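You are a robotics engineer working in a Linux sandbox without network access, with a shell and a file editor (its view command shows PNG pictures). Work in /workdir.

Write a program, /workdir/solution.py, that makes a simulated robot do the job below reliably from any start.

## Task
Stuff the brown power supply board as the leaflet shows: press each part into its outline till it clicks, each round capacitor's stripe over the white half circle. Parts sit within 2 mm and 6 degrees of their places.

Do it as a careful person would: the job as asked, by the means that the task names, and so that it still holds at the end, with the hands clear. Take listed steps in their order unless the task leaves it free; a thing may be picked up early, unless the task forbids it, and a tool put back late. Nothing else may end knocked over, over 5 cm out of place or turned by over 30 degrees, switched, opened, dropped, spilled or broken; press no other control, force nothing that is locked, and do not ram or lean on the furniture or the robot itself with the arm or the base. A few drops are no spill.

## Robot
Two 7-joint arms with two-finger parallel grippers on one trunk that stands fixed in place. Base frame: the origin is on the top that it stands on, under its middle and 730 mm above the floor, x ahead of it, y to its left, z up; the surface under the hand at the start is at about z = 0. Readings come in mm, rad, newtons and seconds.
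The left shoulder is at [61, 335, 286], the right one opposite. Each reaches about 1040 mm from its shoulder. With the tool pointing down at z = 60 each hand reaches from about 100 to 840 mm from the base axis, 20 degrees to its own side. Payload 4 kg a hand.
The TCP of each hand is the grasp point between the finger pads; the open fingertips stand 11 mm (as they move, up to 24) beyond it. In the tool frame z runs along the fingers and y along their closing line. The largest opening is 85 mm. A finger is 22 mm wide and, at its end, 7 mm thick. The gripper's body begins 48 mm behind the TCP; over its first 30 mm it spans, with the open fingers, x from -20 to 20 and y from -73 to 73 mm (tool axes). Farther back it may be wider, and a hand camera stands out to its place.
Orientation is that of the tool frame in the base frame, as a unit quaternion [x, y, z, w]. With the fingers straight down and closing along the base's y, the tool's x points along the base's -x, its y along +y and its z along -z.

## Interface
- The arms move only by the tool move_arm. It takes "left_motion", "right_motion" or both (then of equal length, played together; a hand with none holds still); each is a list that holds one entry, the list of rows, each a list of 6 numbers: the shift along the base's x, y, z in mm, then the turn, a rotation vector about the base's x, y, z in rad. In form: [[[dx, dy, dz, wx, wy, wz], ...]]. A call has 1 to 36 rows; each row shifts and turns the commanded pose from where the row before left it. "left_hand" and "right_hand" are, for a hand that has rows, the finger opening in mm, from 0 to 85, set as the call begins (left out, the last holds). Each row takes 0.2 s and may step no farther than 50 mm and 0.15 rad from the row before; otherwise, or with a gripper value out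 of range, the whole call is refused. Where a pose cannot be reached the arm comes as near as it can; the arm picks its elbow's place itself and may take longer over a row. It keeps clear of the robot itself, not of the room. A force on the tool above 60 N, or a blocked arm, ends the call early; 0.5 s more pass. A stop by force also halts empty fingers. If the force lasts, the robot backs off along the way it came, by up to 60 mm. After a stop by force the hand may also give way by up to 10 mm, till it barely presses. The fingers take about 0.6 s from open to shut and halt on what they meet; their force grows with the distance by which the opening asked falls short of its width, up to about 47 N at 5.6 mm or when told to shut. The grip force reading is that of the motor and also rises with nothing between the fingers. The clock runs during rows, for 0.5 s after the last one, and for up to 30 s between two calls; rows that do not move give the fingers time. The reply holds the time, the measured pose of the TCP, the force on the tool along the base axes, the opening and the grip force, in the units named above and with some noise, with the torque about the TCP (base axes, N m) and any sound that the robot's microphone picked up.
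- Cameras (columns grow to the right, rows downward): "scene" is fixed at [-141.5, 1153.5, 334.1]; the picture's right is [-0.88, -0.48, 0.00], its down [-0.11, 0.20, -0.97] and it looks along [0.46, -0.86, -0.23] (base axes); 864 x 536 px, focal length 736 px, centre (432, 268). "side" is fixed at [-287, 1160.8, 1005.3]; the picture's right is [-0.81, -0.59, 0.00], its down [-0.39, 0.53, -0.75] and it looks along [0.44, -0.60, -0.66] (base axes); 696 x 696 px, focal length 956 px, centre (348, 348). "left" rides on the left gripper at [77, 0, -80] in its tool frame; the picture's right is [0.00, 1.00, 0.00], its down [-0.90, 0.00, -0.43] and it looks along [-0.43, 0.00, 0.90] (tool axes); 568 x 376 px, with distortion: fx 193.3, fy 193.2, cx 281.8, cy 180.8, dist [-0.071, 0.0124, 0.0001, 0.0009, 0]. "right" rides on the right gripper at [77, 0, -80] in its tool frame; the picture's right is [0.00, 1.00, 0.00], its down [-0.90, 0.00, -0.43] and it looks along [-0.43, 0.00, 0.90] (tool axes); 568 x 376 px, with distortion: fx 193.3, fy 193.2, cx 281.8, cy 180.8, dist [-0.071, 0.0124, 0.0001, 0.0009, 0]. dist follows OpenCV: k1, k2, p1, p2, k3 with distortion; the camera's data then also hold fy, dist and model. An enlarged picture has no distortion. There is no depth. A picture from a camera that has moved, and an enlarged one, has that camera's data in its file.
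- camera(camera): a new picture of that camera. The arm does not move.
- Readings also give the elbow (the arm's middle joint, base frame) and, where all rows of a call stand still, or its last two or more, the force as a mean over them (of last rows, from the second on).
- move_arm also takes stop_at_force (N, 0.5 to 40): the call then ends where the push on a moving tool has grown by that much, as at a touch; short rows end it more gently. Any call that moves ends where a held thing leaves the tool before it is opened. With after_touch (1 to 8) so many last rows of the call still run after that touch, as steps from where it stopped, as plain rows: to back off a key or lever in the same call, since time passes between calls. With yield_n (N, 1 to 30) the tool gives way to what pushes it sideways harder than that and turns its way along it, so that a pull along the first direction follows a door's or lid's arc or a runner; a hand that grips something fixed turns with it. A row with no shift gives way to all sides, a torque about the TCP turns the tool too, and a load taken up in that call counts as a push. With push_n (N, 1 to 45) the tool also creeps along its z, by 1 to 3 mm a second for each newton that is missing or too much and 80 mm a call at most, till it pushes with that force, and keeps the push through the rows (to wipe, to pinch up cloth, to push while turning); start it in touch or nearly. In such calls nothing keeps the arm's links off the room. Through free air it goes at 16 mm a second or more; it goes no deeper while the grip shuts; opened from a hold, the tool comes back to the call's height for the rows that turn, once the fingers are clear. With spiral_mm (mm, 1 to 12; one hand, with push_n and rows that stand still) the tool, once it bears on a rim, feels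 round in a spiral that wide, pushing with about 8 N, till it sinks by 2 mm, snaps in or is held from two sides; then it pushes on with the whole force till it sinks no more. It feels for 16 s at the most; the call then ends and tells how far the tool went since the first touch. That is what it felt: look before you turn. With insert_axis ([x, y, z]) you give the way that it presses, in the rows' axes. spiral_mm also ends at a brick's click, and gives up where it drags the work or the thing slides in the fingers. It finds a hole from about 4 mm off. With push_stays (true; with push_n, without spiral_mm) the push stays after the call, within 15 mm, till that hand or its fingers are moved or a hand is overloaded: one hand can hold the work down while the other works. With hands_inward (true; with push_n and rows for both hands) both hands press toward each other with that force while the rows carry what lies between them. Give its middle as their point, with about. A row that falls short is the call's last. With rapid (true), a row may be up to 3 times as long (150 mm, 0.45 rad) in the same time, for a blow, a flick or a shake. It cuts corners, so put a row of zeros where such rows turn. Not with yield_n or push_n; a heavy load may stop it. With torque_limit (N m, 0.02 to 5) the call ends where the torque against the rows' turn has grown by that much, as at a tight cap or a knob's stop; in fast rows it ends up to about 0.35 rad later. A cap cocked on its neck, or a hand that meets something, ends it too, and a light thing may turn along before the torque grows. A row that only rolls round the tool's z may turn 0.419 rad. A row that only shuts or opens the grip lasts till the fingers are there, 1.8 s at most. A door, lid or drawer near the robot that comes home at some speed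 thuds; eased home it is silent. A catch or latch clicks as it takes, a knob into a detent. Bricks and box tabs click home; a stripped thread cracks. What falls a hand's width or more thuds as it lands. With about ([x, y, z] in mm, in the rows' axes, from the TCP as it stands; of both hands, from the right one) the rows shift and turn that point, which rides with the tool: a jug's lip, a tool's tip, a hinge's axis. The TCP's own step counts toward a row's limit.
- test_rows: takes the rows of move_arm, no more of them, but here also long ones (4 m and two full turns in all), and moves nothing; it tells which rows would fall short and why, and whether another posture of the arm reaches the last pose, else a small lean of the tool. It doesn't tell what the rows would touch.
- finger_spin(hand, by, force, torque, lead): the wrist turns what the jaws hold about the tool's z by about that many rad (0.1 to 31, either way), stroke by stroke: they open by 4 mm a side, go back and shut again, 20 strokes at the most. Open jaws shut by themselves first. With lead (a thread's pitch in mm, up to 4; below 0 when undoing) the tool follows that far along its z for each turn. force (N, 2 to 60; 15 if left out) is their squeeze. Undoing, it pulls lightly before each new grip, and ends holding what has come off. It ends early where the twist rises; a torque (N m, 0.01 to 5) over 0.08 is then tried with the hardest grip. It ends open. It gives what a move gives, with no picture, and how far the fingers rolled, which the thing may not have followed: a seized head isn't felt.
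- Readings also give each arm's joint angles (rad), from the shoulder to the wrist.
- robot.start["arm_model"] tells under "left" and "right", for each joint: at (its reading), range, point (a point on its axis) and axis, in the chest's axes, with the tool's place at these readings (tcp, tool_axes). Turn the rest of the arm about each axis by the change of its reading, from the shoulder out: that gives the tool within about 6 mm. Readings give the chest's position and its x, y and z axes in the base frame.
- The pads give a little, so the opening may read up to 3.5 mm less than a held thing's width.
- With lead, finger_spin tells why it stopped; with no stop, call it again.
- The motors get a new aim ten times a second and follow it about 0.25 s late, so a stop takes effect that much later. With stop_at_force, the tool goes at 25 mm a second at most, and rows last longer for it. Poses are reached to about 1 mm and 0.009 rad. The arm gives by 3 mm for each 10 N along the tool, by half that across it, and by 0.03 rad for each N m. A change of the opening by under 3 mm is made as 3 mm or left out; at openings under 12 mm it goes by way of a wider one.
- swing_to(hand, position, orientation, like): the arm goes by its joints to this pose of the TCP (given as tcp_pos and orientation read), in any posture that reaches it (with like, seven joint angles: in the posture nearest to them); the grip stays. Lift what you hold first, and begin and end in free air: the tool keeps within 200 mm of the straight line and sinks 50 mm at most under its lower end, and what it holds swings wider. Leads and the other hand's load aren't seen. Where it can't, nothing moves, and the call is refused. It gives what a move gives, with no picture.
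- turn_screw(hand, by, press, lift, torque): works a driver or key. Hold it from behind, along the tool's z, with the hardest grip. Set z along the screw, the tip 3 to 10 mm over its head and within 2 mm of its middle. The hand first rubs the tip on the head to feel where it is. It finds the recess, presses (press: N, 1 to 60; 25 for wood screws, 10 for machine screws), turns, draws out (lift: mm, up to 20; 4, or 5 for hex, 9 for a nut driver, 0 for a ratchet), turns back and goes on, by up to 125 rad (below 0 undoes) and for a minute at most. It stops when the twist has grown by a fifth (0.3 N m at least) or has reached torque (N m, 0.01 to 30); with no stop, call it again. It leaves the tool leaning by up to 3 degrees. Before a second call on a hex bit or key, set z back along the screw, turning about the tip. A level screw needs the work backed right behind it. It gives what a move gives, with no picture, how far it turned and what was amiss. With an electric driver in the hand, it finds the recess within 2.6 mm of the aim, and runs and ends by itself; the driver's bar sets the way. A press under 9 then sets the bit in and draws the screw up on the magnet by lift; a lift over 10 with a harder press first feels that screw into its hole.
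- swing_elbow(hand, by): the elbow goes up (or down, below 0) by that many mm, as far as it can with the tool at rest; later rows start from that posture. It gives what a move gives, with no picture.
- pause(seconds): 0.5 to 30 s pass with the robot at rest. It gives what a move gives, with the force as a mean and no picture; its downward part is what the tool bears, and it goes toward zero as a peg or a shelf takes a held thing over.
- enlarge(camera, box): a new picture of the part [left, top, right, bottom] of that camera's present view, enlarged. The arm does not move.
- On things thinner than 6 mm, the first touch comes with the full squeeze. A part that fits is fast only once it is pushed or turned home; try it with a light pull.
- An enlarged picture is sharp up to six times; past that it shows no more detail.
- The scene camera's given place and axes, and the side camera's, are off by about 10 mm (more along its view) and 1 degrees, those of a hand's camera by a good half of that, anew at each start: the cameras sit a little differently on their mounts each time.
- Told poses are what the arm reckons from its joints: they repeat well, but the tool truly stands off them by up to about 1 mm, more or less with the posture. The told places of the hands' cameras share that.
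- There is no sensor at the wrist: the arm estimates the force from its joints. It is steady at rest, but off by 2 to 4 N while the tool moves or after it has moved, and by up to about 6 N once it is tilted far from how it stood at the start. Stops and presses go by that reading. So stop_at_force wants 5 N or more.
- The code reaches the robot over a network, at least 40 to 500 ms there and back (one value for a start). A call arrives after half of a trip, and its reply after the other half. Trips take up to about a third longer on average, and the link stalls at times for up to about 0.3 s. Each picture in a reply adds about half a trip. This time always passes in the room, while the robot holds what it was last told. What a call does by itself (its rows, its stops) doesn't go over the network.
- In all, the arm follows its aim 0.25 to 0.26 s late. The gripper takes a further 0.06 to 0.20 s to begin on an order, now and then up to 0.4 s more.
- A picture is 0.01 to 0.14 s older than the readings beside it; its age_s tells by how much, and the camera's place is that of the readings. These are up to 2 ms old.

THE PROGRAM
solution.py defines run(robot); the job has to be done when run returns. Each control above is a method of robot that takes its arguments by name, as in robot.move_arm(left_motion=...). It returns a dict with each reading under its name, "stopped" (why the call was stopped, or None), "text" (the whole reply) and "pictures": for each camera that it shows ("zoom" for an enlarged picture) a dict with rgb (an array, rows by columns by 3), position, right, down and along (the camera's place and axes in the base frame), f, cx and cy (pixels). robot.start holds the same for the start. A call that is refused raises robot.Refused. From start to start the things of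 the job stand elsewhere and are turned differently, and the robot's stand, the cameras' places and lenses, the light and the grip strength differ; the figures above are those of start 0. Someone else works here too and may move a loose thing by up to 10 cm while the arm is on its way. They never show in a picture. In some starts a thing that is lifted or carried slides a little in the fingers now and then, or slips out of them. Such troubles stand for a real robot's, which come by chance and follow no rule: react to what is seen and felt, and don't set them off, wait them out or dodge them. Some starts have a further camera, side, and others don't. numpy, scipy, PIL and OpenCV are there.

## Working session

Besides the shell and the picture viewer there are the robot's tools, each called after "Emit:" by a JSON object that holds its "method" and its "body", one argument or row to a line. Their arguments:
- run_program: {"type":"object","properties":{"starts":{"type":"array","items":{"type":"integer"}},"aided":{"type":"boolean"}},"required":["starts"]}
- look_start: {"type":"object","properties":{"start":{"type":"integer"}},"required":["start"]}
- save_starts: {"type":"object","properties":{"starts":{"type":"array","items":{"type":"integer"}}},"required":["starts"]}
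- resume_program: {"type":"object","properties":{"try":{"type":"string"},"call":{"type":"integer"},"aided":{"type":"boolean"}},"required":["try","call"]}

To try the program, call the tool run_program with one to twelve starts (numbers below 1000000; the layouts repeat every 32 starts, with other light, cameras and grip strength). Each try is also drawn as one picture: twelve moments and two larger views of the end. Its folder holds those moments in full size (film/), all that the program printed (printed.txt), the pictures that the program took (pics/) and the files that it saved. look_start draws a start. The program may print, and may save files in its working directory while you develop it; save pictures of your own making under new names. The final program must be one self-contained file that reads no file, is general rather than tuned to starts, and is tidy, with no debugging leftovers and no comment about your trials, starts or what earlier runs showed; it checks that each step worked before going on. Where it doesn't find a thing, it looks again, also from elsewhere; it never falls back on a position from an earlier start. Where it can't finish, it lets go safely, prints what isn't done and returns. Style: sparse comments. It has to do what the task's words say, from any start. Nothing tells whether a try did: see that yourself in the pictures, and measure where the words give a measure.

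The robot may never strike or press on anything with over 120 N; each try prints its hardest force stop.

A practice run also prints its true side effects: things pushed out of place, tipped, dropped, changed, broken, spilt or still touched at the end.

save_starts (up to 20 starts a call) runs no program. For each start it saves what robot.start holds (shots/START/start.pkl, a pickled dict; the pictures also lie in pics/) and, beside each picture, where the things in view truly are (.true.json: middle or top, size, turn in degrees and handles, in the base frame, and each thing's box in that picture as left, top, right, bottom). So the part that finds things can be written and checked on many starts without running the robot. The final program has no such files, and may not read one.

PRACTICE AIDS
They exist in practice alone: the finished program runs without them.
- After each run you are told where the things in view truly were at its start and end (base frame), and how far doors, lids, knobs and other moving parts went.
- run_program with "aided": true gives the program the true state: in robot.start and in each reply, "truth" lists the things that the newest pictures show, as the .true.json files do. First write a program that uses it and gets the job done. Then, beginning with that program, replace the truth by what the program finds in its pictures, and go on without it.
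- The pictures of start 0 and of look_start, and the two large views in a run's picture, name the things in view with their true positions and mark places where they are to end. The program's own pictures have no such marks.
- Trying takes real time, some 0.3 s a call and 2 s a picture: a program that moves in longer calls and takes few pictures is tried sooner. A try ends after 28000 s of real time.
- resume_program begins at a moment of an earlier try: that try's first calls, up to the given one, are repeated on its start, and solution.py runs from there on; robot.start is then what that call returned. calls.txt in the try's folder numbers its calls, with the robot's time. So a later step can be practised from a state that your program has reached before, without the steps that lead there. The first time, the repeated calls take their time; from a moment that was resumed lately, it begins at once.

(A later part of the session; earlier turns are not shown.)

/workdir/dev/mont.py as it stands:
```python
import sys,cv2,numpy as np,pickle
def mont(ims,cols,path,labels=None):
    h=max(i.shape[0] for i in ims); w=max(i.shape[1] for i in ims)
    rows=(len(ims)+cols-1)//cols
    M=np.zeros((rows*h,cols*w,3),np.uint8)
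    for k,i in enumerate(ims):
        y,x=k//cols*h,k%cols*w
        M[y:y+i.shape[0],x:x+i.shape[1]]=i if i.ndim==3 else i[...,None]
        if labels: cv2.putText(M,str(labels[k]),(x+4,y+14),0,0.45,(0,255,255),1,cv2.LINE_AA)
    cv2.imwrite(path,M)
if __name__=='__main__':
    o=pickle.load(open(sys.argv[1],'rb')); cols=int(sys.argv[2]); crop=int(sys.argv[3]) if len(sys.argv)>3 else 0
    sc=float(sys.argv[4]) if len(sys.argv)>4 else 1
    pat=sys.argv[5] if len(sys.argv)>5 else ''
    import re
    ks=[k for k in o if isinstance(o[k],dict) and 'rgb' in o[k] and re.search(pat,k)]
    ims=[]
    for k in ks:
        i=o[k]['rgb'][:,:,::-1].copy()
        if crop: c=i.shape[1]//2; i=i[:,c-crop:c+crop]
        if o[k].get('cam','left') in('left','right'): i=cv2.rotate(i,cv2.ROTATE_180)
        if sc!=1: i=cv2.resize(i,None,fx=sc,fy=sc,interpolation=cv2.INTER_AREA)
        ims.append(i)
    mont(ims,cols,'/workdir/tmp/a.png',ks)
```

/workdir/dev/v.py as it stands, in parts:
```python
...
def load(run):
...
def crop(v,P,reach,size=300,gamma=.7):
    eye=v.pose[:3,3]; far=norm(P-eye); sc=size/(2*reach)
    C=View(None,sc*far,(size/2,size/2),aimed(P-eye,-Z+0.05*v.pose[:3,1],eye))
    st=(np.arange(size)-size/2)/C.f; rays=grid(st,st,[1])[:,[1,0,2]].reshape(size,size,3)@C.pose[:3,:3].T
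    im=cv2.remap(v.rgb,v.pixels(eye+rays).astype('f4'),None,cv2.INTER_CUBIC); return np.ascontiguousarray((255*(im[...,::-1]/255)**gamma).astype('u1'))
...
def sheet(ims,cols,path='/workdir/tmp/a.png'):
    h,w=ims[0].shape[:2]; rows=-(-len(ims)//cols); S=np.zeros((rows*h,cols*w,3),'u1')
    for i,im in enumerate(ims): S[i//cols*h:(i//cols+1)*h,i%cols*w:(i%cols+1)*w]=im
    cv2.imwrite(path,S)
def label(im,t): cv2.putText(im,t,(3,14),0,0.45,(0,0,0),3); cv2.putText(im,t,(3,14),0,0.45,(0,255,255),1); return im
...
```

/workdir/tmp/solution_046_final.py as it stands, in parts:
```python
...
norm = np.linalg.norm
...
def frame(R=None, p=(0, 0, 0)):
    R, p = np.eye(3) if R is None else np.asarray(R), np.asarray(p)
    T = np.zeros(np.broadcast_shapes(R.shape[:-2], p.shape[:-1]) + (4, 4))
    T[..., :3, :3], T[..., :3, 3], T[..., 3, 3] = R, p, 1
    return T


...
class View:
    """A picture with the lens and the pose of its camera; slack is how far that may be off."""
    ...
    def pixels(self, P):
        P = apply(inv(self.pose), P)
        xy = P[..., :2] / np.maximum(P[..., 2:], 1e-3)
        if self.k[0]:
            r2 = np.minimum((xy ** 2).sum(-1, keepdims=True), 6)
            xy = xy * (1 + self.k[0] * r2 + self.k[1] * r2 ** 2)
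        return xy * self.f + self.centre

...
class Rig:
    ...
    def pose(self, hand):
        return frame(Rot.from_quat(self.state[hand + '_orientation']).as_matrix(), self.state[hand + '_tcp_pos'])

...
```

Emit:
{"method": "run_program", "body": {
  "starts": [3201,3235,3269,3303,3337,3371,3405,3439,3475,3509,3545,3579]
}}

```text
start 3201: the program ran to its end; ended at 3816 s after 1822 calls; force stops 0; side effects: none; picture: runs/046_start3201/film.png
truly, at the start (base frame, mm): short white header middle [255.0, 101.0, 5.0], turned 55.0 degrees; long cream header middle [179.0, 575.0, 5.0], turned 140.0 degrees; blue relay middle [490.0, 660.0, 8.0], turned 18.0 degrees; yellow block capacitor middle [94.0, -16.0, 6.0], turned -31.0 degrees; yellow block capacitor middle [173.0, 382.0, 6.0], turned -105.0 degrees; red dipped capacitor middle [429.0, 268.0, 6.0], turned -5.0 degrees; red dipped capacitor middle [573.0, 545.0, 6.0], turned -171.0 degrees; black round capacitor middle [172.0, 227.0, 6.0], turned 39.0 degrees; black round capacitor middle [427.0, 55.0, 6.0], turned 152.0 degrees; green round capacitor middle [451.0, 428.0, 8.0], turned 108.0 degrees; green round capacitor middle [188.0, 514.0, 8.0], turned 61.0 degrees; green round capacitor middle [534.0, -124.0, 8.0], turned 158.0 degrees; copper line choke middle [476.0, 400.0, 9.0], turned -76.0 degrees; copper line choke middle [438.0, 168.0, 9.0], turned 61.0 degrees; small teal transformer middle [518.0, -62.0, 10.0], turned 72.0 degrees; large yellow transformer middle [362.0, -175.0, 17.0], turned -111.0 degrees
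truly, at the end (base frame, mm): short white header middle [379.0, 418.0, 34.0], turned -90.0 degrees; long cream header middle [261.0, 213.0, 34.0], turned 90.0 degrees; blue relay middle [327.0, 414.0, 36.0], turned -90.0 degrees; yellow block capacitor middle [327.0, 376.0, 38.0], turned -91.0 degrees; yellow block capacitor middle [379.0, 382.0, 38.0], turned -89.0 degrees; red dipped capacitor middle [269.0, 328.0, 37.0], turned 90.0 degrees; red dipped capacitor middle [269.0, 412.0, 37.0], turned -90.0 degrees; black round capacitor middle [265.0, 255.0, 38.0], turned -88.0 degrees; black round capacitor middle [303.0, 242.0, 38.0], turned -89.0 degrees; green round capacitor middle [303.0, 207.0, 41.0], turned -90.0 degrees; green round capacitor middle [339.0, 242.0, 41.0], turned -91.0 degrees; green round capacitor middle [339.0, 207.0, 41.0], turned -90.0 degrees; copper line choke middle [327.0, 336.0, 40.0], turned -90.0 degrees; copper line choke middle [377.0, 341.0, 40.0], turned 90.0 degrees; small teal transformer middle [269.0, 290.0, 38.0], turned -90.0 degrees; large yellow transformer middle [324.0, 287.0, 43.0], turned -90.0 degrees
Setback with a green round capacitor: the right arm was stopped: stopped (right hand): the held thing left the tool; the commanded pose is now the measured one.
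Setback with a big brown round capacitor: a part cannot be seated as it is held.
Setback with a big brown round capacitor: a held part is not made out.
Setback with a big brown round capacitor: a grip missed.
Setback with a big brown round capacitor: a part does not lie as it did.
Stopped: a big brown round capacitor was not found.
Not seated: big brown round capacitor, finned heat sink, finned heat sink

start 3235: the program ran to its end; ended at 2745 s after 1383 calls; force stops 0; side effects: none; picture: runs/046_start3235/film.png
truly, at the start (base frame, mm): short white header middle [157.0, 107.0, 5.0], turned 45.0 degrees; long cream header middle [414.0, 637.0, 5.0], turned 15.0 degrees; blue relay middle [153.0, 577.0, 8.0], turned -131.0 degrees; yellow block capacitor middle [420.0, -176.0, 6.0], turned 59.0 degrees; yellow block capacitor middle [427.0, 273.0, 6.0], turned -77.0 degrees; red dipped capacitor middle [115.0, 406.0, 6.0], turned 130.0 degrees; red dipped capacitor middle [193.0, 282.0, 6.0], turned -157.0 degrees; black round capacitor middle [398.0, 133.0, 6.0], turned 42.0 degrees; black round capacitor middle [226.0, 118.0, 6.0], turned 146.0 degrees; green round capacitor middle [346.0, 660.0, 8.0], turned -97.0 degrees; green round capacitor middle [164.0, 377.0, 8.0], turned -139.0 degrees; green round capacitor middle [477.0, -180.0, 8.0], turned -137.0 degrees; copper line choke middle [524.0, 579.0, 9.0], turned -20.0 degrees; copper line choke middle [465.0, 413.0, 9.0], turned -33.0 degrees; small teal transformer middle [427.0, 56.0, 10.0], turned 115.0 degrees; large yellow transformer middle [95.0, 198.0, 17.0], turned -174.0 degrees
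truly, at the end (base frame, mm): short white header middle [379.0, 418.0, 34.0], turned -90.0 degrees; long cream header middle [261.0, 213.0, 34.0], turned 91.0 degrees; blue relay middle [327.0, 414.0, 36.0], turned -91.0 degrees; yellow block capacitor middle [379.0, 382.0, 38.0], turned -91.0 degrees; yellow block capacitor middle [327.0, 376.0, 38.0], turned -90.0 degrees; red dipped capacitor middle [269.0, 328.0, 37.0], turned 90.0 degrees; red dipped capacitor middle [269.0, 412.0, 37.0], turned 90.0 degrees; black round capacitor middle [303.0, 242.0, 38.0], turned -90.0 degrees; black round capacitor middle [265.0, 255.0, 38.0], turned -90.0 degrees; green round capacitor middle [303.0, 207.0, 41.0], turned -90.0 degrees; green round capacitor middle [339.0, 242.0, 41.0], turned -91.0 degrees; green round capacitor middle [339.0, 207.0, 41.0], turned -90.0 degrees; copper line choke middle [327.0, 336.0, 40.0], turned -90.0 degrees; copper line choke middle [377.0, 341.0, 40.0], turned -90.0 degrees; small teal transformer middle [269.0, 290.0, 38.0], turned -90.0 degrees; large yellow transformer middle [324.0, 287.0, 43.0], turned -90.0 degrees
Setback with a red dipped capacitor: a grip missed.
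All parts are seated.

start 3269: the program ran to its end; ended at 3560 s after 1717 calls; force stops 0; side effects: none; picture: runs/046_start3269/film.png
truly, at the start (base frame, mm): short white header middle [98.0, 129.0, 5.0], turned 178.0 degrees; long cream header middle [259.0, 769.0, 5.0], turned 7.0 degrees; blue relay middle [431.0, 476.0, 8.0], turned -66.0 degrees; yellow block capacitor middle [464.0, 359.0, 6.0], turned 171.0 degrees; yellow block capacitor middle [594.0, 595.0, 6.0], turned -67.0 degrees; red dipped capacitor middle [575.0, 652.0, 6.0], turned -102.0 degrees; red dipped capacitor middle [114.0, 495.0, 6.0], turned -2.0 degrees; black round capacitor middle [417.0, 260.0, 6.0], turned -106.0 degrees; black round capacitor middle [159.0, 369.0, 6.0], turned 130.0 degrees; green round capacitor middle [369.0, 741.0, 8.0], turned -97.0 degrees; green round capacitor middle [148.0, 557.0, 8.0], turned 85.0 degrees; green round capacitor middle [420.0, -52.0, 12.0], turned -127.0 degrees; copper line choke middle [520.0, 731.0, 9.0], turned -123.0 degrees; copper line choke middle [475.0, 307.0, 9.0], turned -82.0 degrees; small teal transformer middle [182.0, 315.0, 10.0], turned -18.0 degrees; large yellow transformer middle [313.0, 188.0, 17.0], turned 157.0 degrees
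truly, at the end (base frame, mm): short white header middle [379.0, 518.0, 34.0], turned 90.0 degrees; long cream header middle [261.0, 313.0, 34.0], turned 90.0 degrees; blue relay middle [327.0, 514.0, 36.0], turned -90.0 degrees; yellow block capacitor middle [379.0, 482.0, 38.0], turned -89.0 degrees; yellow block capacitor middle [327.0, 476.0, 38.0], turned -91.0 degrees; red dipped capacitor middle [269.0, 512.0, 37.0], turned -90.0 degrees; red dipped capacitor middle [269.0, 428.0, 37.0], turned 90.0 degrees; black round capacitor middle [303.0, 342.0, 38.0], turned -90.0 degrees; black round capacitor middle [265.0, 355.0, 38.0], turned -90.0 degrees; green round capacitor middle [339.0, 342.0, 41.0], turned -90.0 degrees; green round capacitor middle [339.0, 307.0, 41.0], turned -90.0 degrees; green round capacitor middle [303.0, 307.0, 41.0], turned -89.0 degrees; copper line choke middle [327.0, 436.0, 40.0], turned 90.0 degrees; copper line choke middle [377.0, 441.0, 40.0], turned 90.0 degrees; small teal transformer middle [269.0, 390.0, 38.0], turned -90.0 degrees; large yellow transformer middle [324.0, 387.0, 43.0], turned -91.0 degrees
Setback with a yellow block capacitor: the left arm was stopped: stopped (left hand): the held thing left the tool; the commanded pose is now the measured one.
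Setback with a finned heat sink: the left arm was stopped: stopped (left hand): the held thing left the tool; the commanded pose is now the measured one.
All parts are seated.

start 3303: the program ran to its end; ended at 3257 s after 1575 calls; force stops 0; side effects: none; picture: runs/046_start3303/film.png
truly, at the start (base frame, mm): short white header middle [83.0, -3.0, 5.0], turned 93.0 degrees; long cream header middle [123.0, 645.0, 5.0], turned -170.0 degrees; blue relay middle [451.0, 550.0, 10.0], turned -85.0 degrees; yellow block capacitor middle [342.0, 242.0, 6.0], turned -8.0 degrees; yellow block capacitor middle [94.0, 591.0, 6.0], turned 31.0 degrees; red dipped capacitor middle [412.0, 752.0, 6.0], turned -47.0 degrees; red dipped capacitor middle [489.0, 509.0, 6.0], turned 55.0 degrees; black round capacitor middle [489.0, 177.0, 6.0], turned 44.0 degrees; black round capacitor middle [198.0, 239.0, 6.0], turned 72.0 degrees; green round capacitor middle [504.0, 753.0, 8.0], turned -75.0 degrees; green round capacitor middle [145.0, 582.0, 8.0], turned 23.0 degrees; green round capacitor middle [426.0, 201.0, 8.0], turned 138.0 degrees; copper line choke middle [346.0, 749.0, 9.0], turned -14.0 degrees; copper line choke middle [185.0, 476.0, 9.0], turned 120.0 degrees; small teal transformer middle [340.0, 129.0, 10.0], turned 106.0 degrees; large yellow transformer middle [167.0, 300.0, 17.0], turned 113.0 degrees
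truly, at the end (base frame, mm): short white header middle [379.0, 518.0, 34.0], turned 90.0 degrees; long cream header middle [261.0, 313.0, 34.0], turned 90.0 degrees; blue relay middle [327.0, 514.0, 36.0], turned -89.0 degrees; yellow block capacitor middle [379.0, 482.0, 38.0], turned -89.0 degrees; yellow block capacitor middle [327.0, 476.0, 38.0], turned -91.0 degrees; red dipped capacitor middle [269.0, 512.0, 37.0], turned -90.0 degrees; red dipped capacitor middle [269.0, 428.0, 37.0], turned 90.0 degrees; black round capacitor middle [303.0, 342.0, 38.0], turned -91.0 degrees; black round capacitor middle [265.0, 355.0, 38.0], turned -91.0 degrees; green round capacitor middle [339.0, 342.0, 41.0], turned -87.0 degrees; green round capacitor middle [339.0, 307.0, 41.0], turned -90.0 degrees; green round capacitor middle [303.0, 307.0, 41.0], turned -90.0 degrees; copper line choke middle [377.0, 441.0, 40.0], turned 90.0 degrees; copper line choke middle [327.0, 436.0, 40.0], turned -90.0 degrees; small teal transformer middle [269.0, 390.0, 38.0], turned -90.0 degrees; large yellow transformer middle [324.0, 387.0, 43.0], turned -90.0 degrees
Setback with a red dipped capacitor: the left arm was stopped: stopped (left hand): the held thing left the tool; the commanded pose is now the measured one.
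Setback with a red dipped capacitor: the right arm was stopped: stopped (right hand): the held thing left the tool; the commanded pose is now the measured one.
Setback with a yellow block capacitor: a part does not lie as it did.
Setback with a copper line choke: the right arm was stopped: stopped (right hand): the held thing left the tool; the commanded pose is now the measured one.
All parts are seated.

start 3337: the program ran to its end; ended at 3178 s after 1316 calls; force stops 0; side effects: none; picture: runs/046_start3337/film.png
truly, at the start (base frame, mm): short white header middle [210.0, -190.0, 5.0], turned -116.0 degrees; long cream header middle [174.0, 439.0, 5.0], turned 103.0 degrees; blue relay middle [362.0, 625.0, 8.0], turned -28.0 degrees; yellow block capacitor middle [177.0, 221.0, 6.0], turned 20.0 degrees; yellow block capacitor middle [153.0, 334.0, 6.0], turned -103.0 degrees; red dipped capacitor middle [469.0, 319.0, 6.0], turned -151.0 degrees; red dipped capacitor middle [76.0, 554.0, 6.0], turned 96.0 degrees; black round capacitor middle [402.0, 160.0, 6.0], turned -34.0 degrees; black round capacitor middle [313.0, 55.0, 6.0], turned -87.0 degrees; green round capacitor middle [472.0, 664.0, 8.0], turned -4.0 degrees; green round capacitor middle [442.0, 651.0, 8.0], turned -88.0 degrees; green round capacitor middle [303.0, 170.0, 8.0], turned -178.0 degrees; copper line choke middle [464.0, 620.0, 13.0], turned 57.0 degrees; copper line choke middle [559.0, 551.0, 9.0], turned 50.0 degrees; small teal transformer middle [525.0, -147.0, 10.0], turned 7.0 degrees; large yellow transformer middle [407.0, 72.0, 17.0], turned 70.0 degrees
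truly, at the end (base frame, mm): short white header middle [379.0, 418.0, 34.0], turned 91.0 degrees; long cream header middle [261.0, 213.0, 34.0], turned 91.0 degrees; blue relay middle [327.0, 414.0, 36.0], turned -90.0 degrees; yellow block capacitor middle [327.0, 376.0, 38.0], turned -90.0 degrees; yellow block capacitor middle [379.0, 382.0, 38.0], turned -90.0 degrees; red dipped capacitor middle [269.0, 412.0, 37.0], turned 89.0 degrees; red dipped capacitor middle [269.0, 328.0, 37.0], turned 90.0 degrees; black round capacitor middle [265.0, 255.0, 38.0], turned -90.0 degrees; black round capacitor middle [303.0, 242.0, 38.0], turned -89.0 degrees; green round capacitor middle [339.0, 242.0, 41.0], turned -90.0 degrees; green round capacitor middle [339.0, 207.0, 41.0], turned -90.0 degrees; green round capacitor middle [303.0, 207.0, 41.0], turned -90.0 degrees; copper line choke middle [377.0, 341.0, 40.0], turned 90.0 degrees; copper line choke middle [327.0, 336.0, 40.0], turned -90.0 degrees; small teal transformer middle [269.0, 290.0, 38.0], turned -90.0 degrees; large yellow transformer middle [324.0, 287.0, 43.0], turned -89.0 degrees
All parts are seated.

start 3371: the program ran to its end; ended at 2982 s after 1494 calls; force stops 0; side effects: none; picture: runs/046_start3371/film.png
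truly, at the start (base frame, mm): short white header middle [601.0, 76.0, 5.0], turned -148.0 degrees; long cream header middle [629.0, 604.0, 5.0], turned 71.0 degrees; blue relay middle [202.0, 613.0, 8.0], turned 19.0 degrees; yellow block capacitor middle [446.0, 221.0, 6.0], turned 85.0 degrees; yellow block capacitor middle [211.0, 417.0, 6.0], turned 28.0 degrees; red dipped capacitor middle [395.0, 766.0, 6.0], turned 130.0 degrees; red dipped capacitor middle [582.0, 644.0, 6.0], turned -36.0 degrees; black round capacitor middle [259.0, 271.0, 6.0], turned 7.0 degrees; black round capacitor middle [278.0, 229.0, 6.0], turned -120.0 degrees; green round capacitor middle [586.0, 612.0, 8.0], turned 178.0 degrees; green round capacitor middle [291.0, 757.0, 8.0], turned 27.0 degrees; green round capacitor middle [329.0, 125.0, 8.0], turned -108.0 degrees; copper line choke middle [163.0, 724.0, 9.0], turned -83.0 degrees; copper line choke middle [449.0, 474.0, 9.0], turned -140.0 degrees; small teal transformer middle [433.0, 120.0, 10.0], turned 37.0 degrees; large yellow transformer middle [421.0, -96.0, 17.0], turned -113.0 degrees
truly, at the end (base frame, mm): short white header middle [379.0, 518.0, 34.0], turned -91.0 degrees; long cream header middle [261.0, 313.0, 34.0], turned 89.0 degrees; blue relay middle [327.0, 514.0, 36.0], turned -89.0 degrees; yellow block capacitor middle [379.0, 482.0, 38.0], turned -89.0 degrees; yellow block capacitor middle [327.0, 476.0, 38.0], turned -91.0 degrees; red dipped capacitor middle [269.0, 512.0, 37.0], turned -89.0 degrees; red dipped capacitor middle [269.0, 428.0, 37.0], turned 89.0 degrees; black round capacitor middle [265.0, 355.0, 38.0], turned -91.0 degrees; black round capacitor middle [303.0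, 342.0, 38.0], turned -89.0 degrees; green round capacitor middle [303.0, 307.0, 41.0], turned -90.0 degrees; green round capacitor middle [339.0, 342.0, 41.0], turned -90.0 degrees; green round capacitor middle [339.0, 307.0, 41.0], turned -90.0 degrees; copper line choke middle [377.0, 441.0, 40.0], turned 90.0 degrees; copper line choke middle [327.0, 436.0, 40.0], turned 90.0 degrees; small teal transformer middle [269.0, 390.0, 38.0], turned -90.0 degrees; large yellow transformer middle [324.0, 387.0, 43.0], turned -90.0 degrees
Setback with a green round capacitor: a part does not lie as it did.
All parts are seated.

start 3405: the program ran to its end; ended at 3877 s after 1673 calls; force stops 0; side effects: none; picture: runs/046_start3405/film.png
truly, at the start (base frame, mm): short white header middle [51.0, 204.0, 5.0], turned 80.0 degrees; long cream header middle [60.0, 567.0, 5.0], turned -92.0 degrees; blue relay middle [501.0, 478.0, 8.0], turned 44.0 degrees; yellow block capacitor middle [367.0, -241.0, 6.0], turned 113.0 degrees; yellow block capacitor middle [502.0, 560.0, 6.0], turned -132.0 degrees; red dipped capacitor middle [436.0, 269.0, 6.0], turned -36.0 degrees; red dipped capacitor middle [-22.0, 417.0, 6.0], turned 164.0 degrees; black round capacitor middle [112.0, -83.0, 6.0], turned -51.0 degrees; green round capacitor middle [136.0, 165.0, 8.0], turned -83.0 degrees; green round capacitor middle [407.0, 393.0, 8.0], turned 84.0 degrees; green round capacitor middle [409.0, 11.0, 8.0], turned -57.0 degrees; copper line choke middle [153.0, 380.0, 9.0], turned 111.0 degrees; copper line choke middle [454.0, 433.0, 13.0], turned -14.0 degrees; small teal transformer middle [215.0, 88.0, 10.0], turned -115.0 degrees; large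 yellow transformer middle [373.0, 69.0, 17.0], turned 69.0 degrees; finned heat sink middle [391.0, 168.0, 8.0], turned -75.0 degrees
truly, at the end (base frame, mm): short white header middle [329.0, 368.0, 34.0], turned -90.0 degrees; long cream header middle [211.0, 163.0, 34.0], turned 90.0 degrees; blue relay middle [277.0, 364.0, 36.0], turned -90.0 degrees; yellow block capacitor middle [277.0, 326.0, 38.0], turned 91.0 degrees; yellow block capacitor middle [329.0, 332.0, 38.0], turned 91.0 degrees; red dipped capacitor middle [219.0, 362.0, 37.0], turned -91.0 degrees; red dipped capacitor middle [219.0, 278.0, 37.0], turned 90.0 degrees; black round capacitor middle [253.0, 192.0, 38.0], turned -90.0 degrees; black round capacitor middle [215.0, 205.0, 38.0], turned -90.0 degrees; green round capacitor middle [289.0, 192.0, 41.0], turned -90.0 degrees; green round capacitor middle [289.0, 157.0, 41.0], turned -91.0 degrees; green round capacitor middle [253.0, 157.0, 41.0], turned -90.0 degrees; copper line choke middle [277.0, 286.0, 40.0], turned -90.0 degrees; copper line choke middle [327.0, 291.0, 40.0], turned 90.0 degrees; small teal transformer middle [219.0, 240.0, 38.0], turned -90.0 degrees; large yellow transformer middle [274.0, 237.0, 43.0], turned -90.0 degrees
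Setback with a long cream header: a grip missed.
Setback with a green round capacitor: a part slipped out.
Setback with a green round capacitor: the right arm was stopped: stopped (right hand): the held thing left the tool; the commanded pose is now the measured one.
Setback with a copper line choke: the left arm was stopped: stopped (left hand): the held thing left the tool; the commanded pose is now the measured one.
Setback with a small teal transformer: a part slipped out.
All parts are seated.

start 3439: the program ran to its end; ended at 2848 s after 1465 calls; force stops 0; side effects: none; picture: runs/046_start3439/film.png
truly, at the start (base frame, mm): short white header middle [473.0, 60.0, 5.0], turned -10.0 degrees; long cream header middle [427.0, 615.0, 5.0], turned 66.0 degrees; blue relay middle [349.0, 569.0, 8.0], turned 129.0 degrees; yellow block capacitor middle [596.0, -88.0, 6.0], turned 156.0 degrees; yellow block capacitor middle [155.0, 255.0, 6.0], turned -110.0 degrees; red dipped capacitor middle [474.0, 396.0, 6.0], turned -93.0 degrees; red dipped capacitor middle [569.0, 520.0, 6.0], turned 75.0 degrees; black round capacitor middle [68.0, 139.0, 6.0], turned -114.0 degrees; black round capacitor middle [659.0, -10.0, 6.0], turned -35.0 degrees; green round capacitor middle [189.0, 423.0, 8.0], turned -132.0 degrees; green round capacitor middle [438.0, 590.0, 8.0], turned -88.0 degrees; green round capacitor middle [227.0, -11.0, 8.0], turned 10.0 degrees; copper line choke middle [316.0, 618.0, 9.0], turned -52.0 degrees; copper line choke middle [431.0, 203.0, 9.0], turned 160.0 degrees; small teal transformer middle [257.0, -219.0, 10.0], turned -176.0 degrees; large yellow transformer middle [400.0, 107.0, 17.0], turned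 -21.0 degrees
truly, at the end (base frame, mm): short white header middle [379.0, 368.0, 34.0], turned -91.0 degrees; long cream header middle [261.0, 163.0, 34.0], turned 91.0 degrees; blue relay middle [327.0, 364.0, 36.0], turned -90.0 degrees; yellow block capacitor middle [327.0, 326.0, 38.0], turned 89.0 degrees; yellow block capacitor middle [379.0, 332.0, 38.0], turned 89.0 degrees; red dipped capacitor middle [269.0, 278.0, 37.0], turned 91.0 degrees; red dipped capacitor middle [269.0, 362.0, 37.0], turned -89.0 degrees; black round capacitor middle [303.0, 192.0, 38.0], turned -90.0 degrees; black round capacitor middle [265.0, 205.0, 38.0], turned -90.0 degrees; green round capacitor middle [339.0, 157.0, 41.0], turned -91.0 degrees; green round capacitor middle [303.0, 157.0, 41.0], turned -90.0 degrees; green round capacitor middle [339.0, 192.0, 41.0], turned -89.0 degrees; copper line choke middle [377.0, 291.0, 40.0], turned 90.0 degrees; copper line choke middle [327.0, 286.0, 40.0], turned 89.0 degrees; small teal transformer middle [269.0, 240.0, 38.0], turned -90.0 degrees; large yellow transformer middle [324.0, 237.0, 43.0], turned -90.0 degrees
Setback with a black round capacitor: a grip missed.
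Setback with a large yellow transformer: a grip missed.
All parts are seated.

start 3475: the program ran to its end; ended at 2808 s after 1439 calls; force stops 0; side effects: none; picture: runs/046_start3475/film.png
truly, at the start (base frame, mm): short white header middle [666.0, -56.0, 5.0], turned -168.0 degrees; long cream header middle [87.0, 407.0, 5.0], turned -175.0 degrees; blue relay middle [476.0, 281.0, 8.0], turned 81.0 degrees; yellow block capacitor middle [135.0, -165.0, 6.0], turned 92.0 degrees; yellow block capacitor middle [561.0, 503.0, 6.0], turned -73.0 degrees; red dipped capacitor middle [521.0, 610.0, 6.0], turned 117.0 degrees; red dipped capacitor middle [256.0, 669.0, 6.0], turned -43.0 degrees; black round capacitor middle [359.0, 94.0, 6.0], turned 48.0 degrees; black round capacitor middle [479.0, -188.0, 6.0], turned -178.0 degrees; green round capacitor middle [451.0, 639.0, 8.0], turned -65.0 degrees; green round capacitor middle [157.0, 331.0, 8.0], turned 85.0 degrees; green round capacitor middle [440.0, 193.0, 8.0], turned 69.0 degrees; copper line choke middle [207.0, 356.0, 9.0], turned -122.0 degrees; copper line choke middle [393.0, 653.0, 9.0], turned 50.0 degrees; small teal transformer middle [549.0, -24.0, 10.0], turned -151.0 degrees; large yellow transformer middle [423.0, 56.0, 17.0], turned 16.0 degrees
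truly, at the end (base frame, mm): short white header middle [379.0, 418.0, 34.0], turned -90.0 degrees; long cream header middle [261.0, 213.0, 34.0], turned 91.0 degrees; blue relay middle [327.0, 414.0, 36.0], turned -89.0 degrees; yellow block capacitor middle [379.0, 382.0, 38.0], turned -89.0 degrees; yellow block capacitor middle [327.0, 376.0, 38.0], turned -90.0 degrees; red dipped capacitor middle [269.0, 412.0, 37.0], turned -90.0 degrees; red dipped capacitor middle [269.0, 328.0, 37.0], turned 90.0 degrees; black round capacitor middle [303.0, 242.0, 38.0], turned -90.0 degrees; black round capacitor middle [265.0, 255.0, 38.0], turned -91.0 degrees; green round capacitor middle [339.0, 207.0, 41.0], turned -90.0 degrees; green round capacitor middle [303.0, 207.0, 41.0], turned -90.0 degrees; green round capacitor middle [339.0, 242.0, 41.0], turned -89.0 degrees; copper line choke middle [327.0, 336.0, 40.0], turned -90.0 degrees; copper line choke middle [377.0, 341.0, 40.0], turned -90.0 degrees; small teal transformer middle [269.0, 290.0, 38.0], turned -90.0 degrees; large yellow transformer middle [324.0, 287.0, 43.0], turned -90.0 degrees
Setback with a black round capacitor: the left arm was stopped: stopped (left hand): the held thing left the tool; the commanded pose is now the measured one.
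All parts are seated.

start 3509: the program ran to its end; ended at 3094 s after 1448 calls; force stops 0; side effects: none; picture: runs/046_start3509/film.png
truly, at the start (base frame, mm): short white header middle [69.0, 59.0, 5.0], turned -93.0 degrees; long cream header middle [104.0, 530.0, 5.0], turned 27.0 degrees; blue relay middle [336.0, 617.0, 8.0], turned -59.0 degrees; yellow block capacitor middle [188.0, 18.0, 6.0], turned 120.0 degrees; yellow block capacitor middle [390.0, 260.0, 6.0], turned -45.0 degrees; red dipped capacitor middle [177.0, 627.0, 6.0], turned 178.0 degrees; red dipped capacitor middle [189.0, 402.0, 7.0], turned 159.0 degrees; black round capacitor middle [405.0, -4.0, 6.0], turned 164.0 degrees; black round capacitor middle [262.0, 109.0, 6.0], turned -121.0 degrees; green round capacitor middle [185.0, 595.0, 8.0], turned 125.0 degrees; green round capacitor middle [400.0, 402.0, 8.0], turned -177.0 degrees; green round capacitor middle [473.0, -198.0, 8.0], turned -104.0 degrees; copper line choke middle [449.0, 581.0, 9.0], turned 121.0 degrees; copper line choke middle [367.0, 572.0, 9.0], turned -171.0 degrees; small teal transformer middle [272.0, 44.0, 10.0], turned 129.0 degrees; large yellow transformer middle [393.0, 59.0, 17.0], turned -167.0 degrees
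truly, at the end (base frame, mm): short white header middle [329.0, 368.0, 34.0], turned -91.0 degrees; long cream header middle [211.0, 163.0, 34.0], turned 91.0 degrees; blue relay middle [277.0, 364.0, 36.0], turned -90.0 degrees; yellow block capacitor middle [329.0, 332.0, 38.0], turned 91.0 degrees; yellow block capacitor middle [277.0, 326.0, 38.0], turned 90.0 degrees; red dipped capacitor middle [219.0, 362.0, 37.0], turned -90.0 degrees; red dipped capacitor middle [219.0, 278.0, 37.0], turned -91.0 degrees; black round capacitor middle [215.0, 205.0, 38.0], turned -90.0 degrees; black round capacitor middle [253.0, 192.0, 38.0], turned -89.0 degrees; green round capacitor middle [289.0, 192.0, 41.0], turned -91.0 degrees; green round capacitor middle [253.0, 157.0, 41.0], turned -90.0 degrees; green round capacitor middle [289.0, 157.0, 41.0], turned -91.0 degrees; copper line choke middle [327.0, 291.0, 40.0], turned 90.0 degrees; copper line choke middle [277.0, 286.0, 40.0], turned 90.0 degrees; small teal transformer middle [219.0, 240.0, 38.0], turned -90.0 degrees; large yellow transformer middle [274.0, 237.0, 43.0], turned -90.0 degrees
Setback with a red dipped capacitor: the other hand cannot take a part.
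All parts are seated.

start 3545: the program ran to its end; ended at 4957 s after 2267 calls; force stops 0; side effects: none; picture: runs/046_start3545/film.png
truly, at the start (base frame, mm): short white header middle [307.0, 68.0, 5.0], turned -143.0 degrees; long cream header middle [59.0, 445.0, 5.0], turned 0.0 degrees; blue relay middle [118.0, 398.0, 8.0], turned -118.0 degrees; yellow block capacitor middle [126.0, 25.0, 6.0], turned 68.0 degrees; yellow block capacitor middle [435.0, 544.0, 23.0], turned 27.0 degrees; red dipped capacitor middle [403.0, 360.0, 6.0], turned 108.0 degrees; red dipped capacitor middle [303.0, 571.0, 6.0], turned -5.0 degrees; black round capacitor middle [306.0, 121.0, 6.0], turned 10.0 degrees; black round capacitor middle [294.0, 27.0, 6.0], turned 161.0 degrees; green round capacitor middle [406.0, 187.0, 8.0], turned 100.0 degrees; green round capacitor middle [360.0, 574.0, 8.0], turned -145.0 degrees; green round capacitor middle [393.0, 87.0, 8.0], turned -21.0 degrees; copper line choke middle [247.0, 592.0, 9.0], turned 108.0 degrees; copper line choke middle [397.0, 308.0, 9.0], turned -127.0 degrees; small teal transformer middle [417.0, 222.0, 10.0], turned 180.0 degrees; large yellow transformer middle [397.0, 16.0, 17.0], turned 97.0 degrees
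truly, at the end (base frame, mm): short white header middle [329.0, 368.0, 34.0], turned -90.0 degrees; long cream header middle [211.0, 163.0, 34.0], turned 89.0 degrees; blue relay middle [277.0, 364.0, 36.0], turned -90.0 degrees; yellow block capacitor middle [329.0, 332.0, 38.0], turned -91.0 degrees; yellow block capacitor middle [277.0, 326.0, 38.0], turned -91.0 degrees; red dipped capacitor middle [219.0, 362.0, 37.0], turned -90.0 degrees; red dipped capacitor middle [219.0, 278.0, 37.0], turned 90.0 degrees; black round capacitor middle [215.0, 205.0, 38.0], turned -91.0 degrees; black round capacitor middle [253.0, 192.0, 38.0], turned -90.0 degrees; green round capacitor middle [289.0, 157.0, 41.0], turned -90.0 degrees; green round capacitor middle [253.0, 157.0, 41.0], turned -89.0 degrees; green round capacitor middle [289.0, 192.0, 41.0], turned -89.0 degrees; copper line choke middle [277.0, 286.0, 40.0], turned 90.0 degrees; copper line choke middle [327.0, 291.0, 40.0], turned 90.0 degrees; small teal transformer middle [216.0, 10.0, 11.0], turned -35.0 degrees; large yellow transformer middle [274.0, 237.0, 43.0], turned -90.0 degrees
Setback with a blue relay: the left arm was stopped: stopped (left hand): the held thing left the tool; the commanded pose is now the measured one.
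Setback with a short white header: the taking hand did not get hold.
Setback with a black round capacitor: the left arm was stopped: stopped (left hand): the held thing left the tool; the commanded pose is now the measured one.
Setback with a black round capacitor: the right arm was stopped: stopped (right hand): the held thing left the tool; the commanded pose is now the measured one.
Setback with a copper line choke: a part does not lie as it did.
Setback with a small teal transformer: the right arm was stopped: stopped (right hand): the held thing left the tool; the commanded pose is now the measured one.
Stopped: a small teal transformer was not found.
Not seated: small teal transformer, big brown round capacitor, finned heat sink, finned heat sink

start 3579: the program ran to its end; ended at 3832 s after 1828 calls; force stops 0; side effects: none; picture: runs/046_start3579/film.png
truly, at the start (base frame, mm): short white header middle [196.0, 252.0, 5.0], turned 8.0 degrees; long cream header middle [294.0, 595.0, 19.0], turned -141.0 degrees; blue relay middle [242.0, 555.0, 10.0], turned 4.0 degrees; yellow block capacitor middle [369.0, 257.0, 6.0], turned -138.0 degrees; yellow block capacitor middle [114.0, 648.0, 6.0], turned 51.0 degrees; red dipped capacitor middle [499.0, 762.0, 6.0], turned 166.0 degrees; red dipped capacitor middle [181.0, 417.0, 6.0], turned 146.0 degrees; black round capacitor middle [428.0, -80.0, 6.0], turned 88.0 degrees; black round capacitor middle [470.0, 260.0, 6.0], turned 34.0 degrees; green round capacitor middle [413.0, 597.0, 26.0], turned -4.0 degrees; green round capacitor middle [559.0, 582.0, 8.0], turned 66.0 degrees; green round capacitor middle [201.0, 297.0, 8.0], turned 19.0 degrees; copper line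 choke middle [454.0, 423.0, 9.0], turned 148.0 degrees; copper line choke middle [455.0, 721.0, 9.0], turned -91.0 degrees; small teal transformer middle [441.0, 332.0, 10.0], turned 133.0 degrees; large yellow transformer middle [424.0, -105.0, 17.0], turned -103.0 degrees
truly, at the end (base frame, mm): short white header middle [379.0, 518.0, 34.0], turned 90.0 degrees; long cream header middle [261.0, 313.0, 34.0], turned 90.0 degrees; blue relay middle [327.0, 514.0, 36.0], turned -90.0 degrees; yellow block capacitor middle [327.0, 476.0, 38.0], turned -90.0 degrees; yellow block capacitor middle [379.0, 482.0, 38.0], turned -90.0 degrees; red dipped capacitor middle [269.0, 512.0, 37.0], turned 90.0 degrees; red dipped capacitor middle [269.0, 428.0, 37.0], turned -90.0 degrees; black round capacitor middle [265.0, 355.0, 38.0], turned -90.0 degrees; black round capacitor middle [303.0, 342.0, 38.0], turned -91.0 degrees; green round capacitor middle [303.0, 307.0, 41.0], turned -90.0 degrees; green round capacitor middle [339.0, 307.0, 41.0], turned -90.0 degrees; green round capacitor middle [339.0, 342.0, 41.0], turned -91.0 degrees; copper line choke middle [377.0, 441.0, 40.0], turned -90.0 degrees; copper line choke middle [327.0, 436.0, 40.0], turned 90.0 degrees; small teal transformer middle [269.0, 390.0, 38.0], turned -90.0 degrees; large yellow transformer middle [324.0, 387.0, 43.0], turned -90.0 degrees
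Setback with a yellow block capacitor: a grip missed.
Setback with a black round capacitor: the left arm was stopped: stopped (left hand): the held thing left the tool; the commanded pose is now the measured one.
Setback with a black round capacitor: the right arm was stopped: stopped (right hand): the held thing left the tool; the commanded pose is now the measured one.
All parts are seated.
```

```bash
cd /workdir && cp solution.py tmp/solution_046_final.py && rm -rf tmp/src_046 && cp -r src tmp/src_046 && export OMP_NUM_THREADS=1 OPENBLAS_NUM_THREADS=1 && cat > dev/seen.py <<'E'
exec(open('/workdir/dev/v.py').read())
def pics(run):
    out=[]
    for f in sorted(glob.glob(f'/workdir/runs/{run}/pics/*_zoom.json'),key=lambda f:int(os.path.basename(f).split('_')[0])):
        j=json.load(open(f)); v=View(None,j['f'],(j['cx'],j['cy']),frame(np.stack([j['right'],j['down'],j['along']],1),j['position'])); v.file=f[:-4]+'png'; v.n=int(os.path.basename(f).split('_')[0]); out.append(v)
    return out
def got(v): v.rgb=cv2.imread(v.file)[...,::-1].copy(); return v
def showing(V,P,m=15): return [v for v in V if (P-v.pose[:3,3])@v.pose[:3,2]>0 and (v.pixels(P)>m).all() and (v.pixels(P)<[568-m,376-m]).all()]
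E
python3 - <<'E'
exec(open('/workdir/dev/seen.py').read())
V=pics('046_start3545'); P=np.array([216,10,11.]); S=[v for v in showing(V,P) if v.n>1350]; print(len(S),[(v.n,int(norm(P-v.pose[:3,3]))) for v in S])
near=[v for v in S if norm(P-v.pose[:3,3])<280]; far=[v for v in S if v not in near]
sheet([label(crop(got(v),P,32,220),f'{v.n} {int(norm(P-v.pose[:3,3]))}') for v in near[-18:]+far[-6:]],6)
E
```

```text
29 [(1368, 388), (1378, 327), (1455, 302), (1519, 403), (1522, 185), (1530, 166), (1561, 382), (1563, 382), (1640, 436), (1751, 402), (1767, 177), (1770, 176), (1773, 171), (1807, 380), (1809, 380), (1948, 381), (1962, 442), (1996, 174), (1999, 178), (2002, 172), (2045, 176), (2051, 179), (2057, 173), (2132, 384), (2147, 442), (2226, 384), (2228, 384), (2235, 442), (2242, 430)]
```

View /workdir/tmp/a.png

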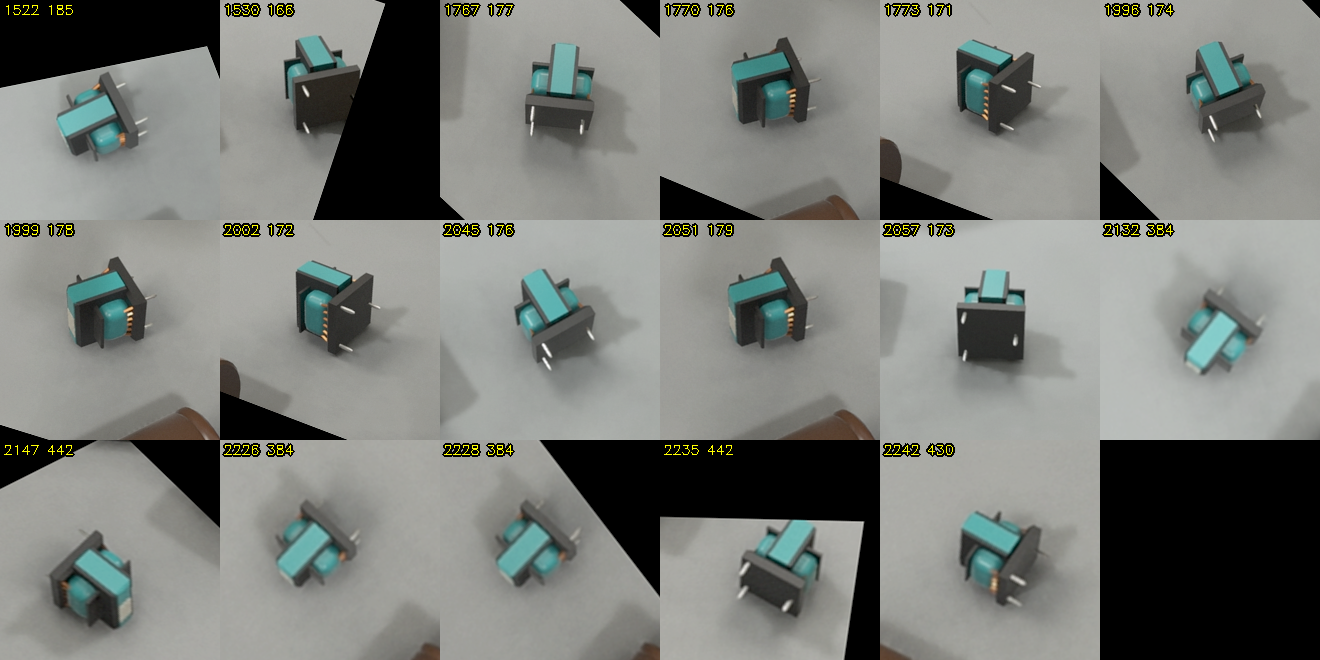

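View /workdir/runs/046_start3201/film.png

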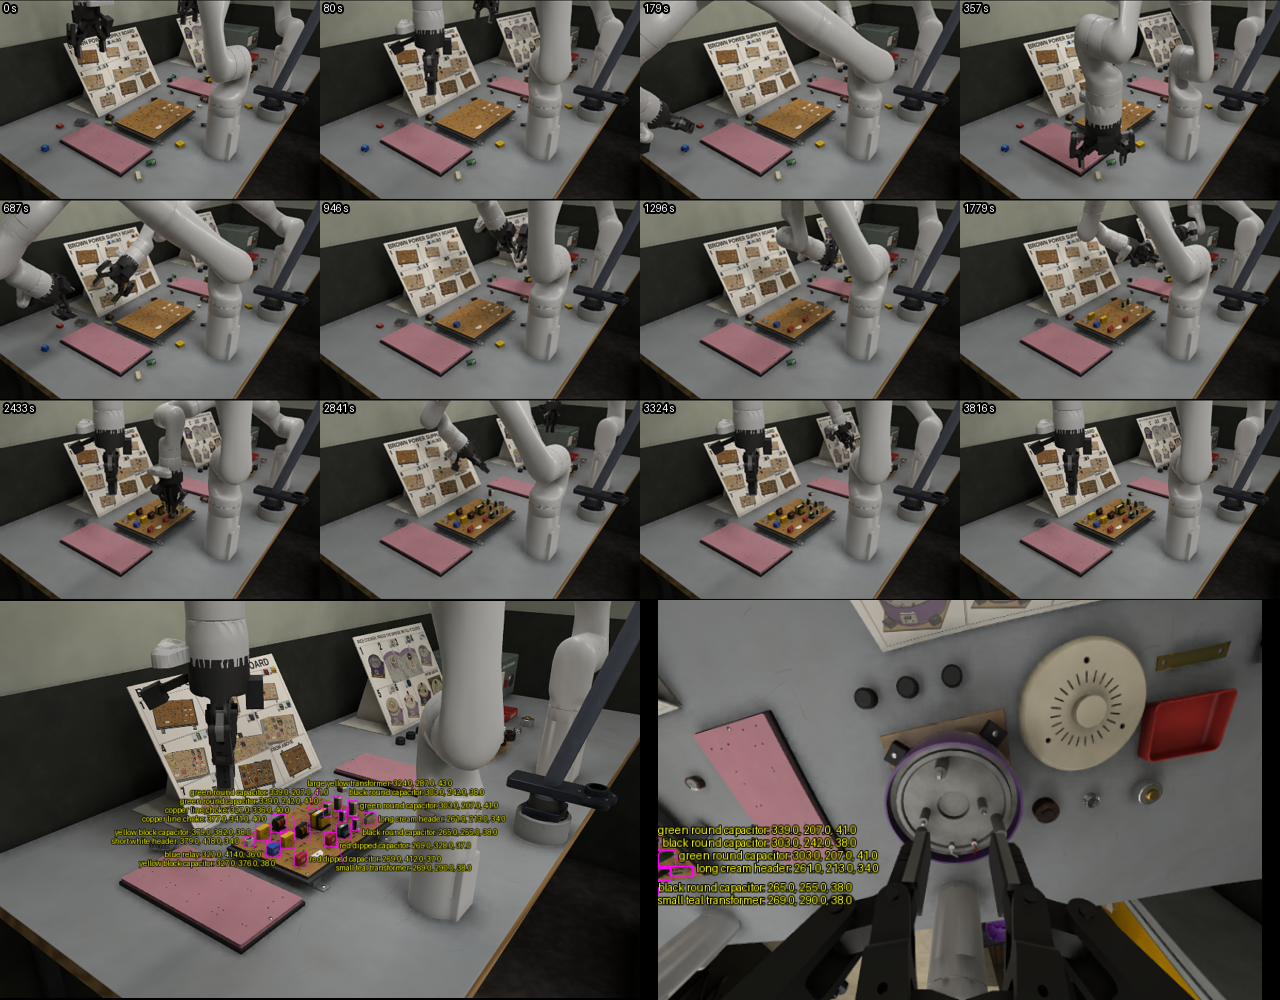

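```bash
cd /workdir && ls && wc -l src/*.py && ls runs | tail -30 && cat dev/seen.py
```

```text
build.sh
dev
pics
runs
shots
solution.py
src
start0
tmp
   212 src/a_geometry.py
    25 src/b_view.py
   232 src/c_parts.py
   210 src/c_zfit.py
   280 src/d_rig.py
   131 src/e_board.py
   228 src/f_bench.py
   158 src/g_scout.py
   310 src/h_holds.py
   414 src/i_job.py
    17 src/j_run.py
  2217 total
040_start27
040_start28
040_start29
040_start30
040_start31
041_start25
045_start119
045_start120
045_start132
045_start134
045_start138
045_start145
045_start146
045_start148
045_start151
045_start153
045_start158
045_start25
046_start3201
046_start3235
046_start3269
046_start3303
046_start3337
046_start3371
046_start3405
046_start3439
046_start3475
046_start3509
046_start3545
046_start3579
exec(open('/workdir/dev/v.py').read())
def pics(run):
    out=[]
    for f in sorted(glob.glob(f'/workdir/runs/{run}/pics/*_zoom.json'),key=lambda f:int(os.path.basename(f).split('_')[0])):
        j=json.load(open(f)); v=View(None,j['f'],(j['cx'],j['cy']),frame(np.stack([j['right'],j['down'],j['along']],1),j['position'])); v.file=f[:-4]+'png'; v.n=int(os.path.basename(f).split('_')[0]); out.append(v)
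    return out
def got(v): v.rgb=cv2.imread(v.file)[...,::-1].copy(); return v
def showing(V,P,m=15): return [v for v in V if (P-v.pose[:3,3])@v.pose[:3,2]>0 and (v.pixels(P)>m).all() and (v.pixels(P)<[568-m,376-m]).all()]
```

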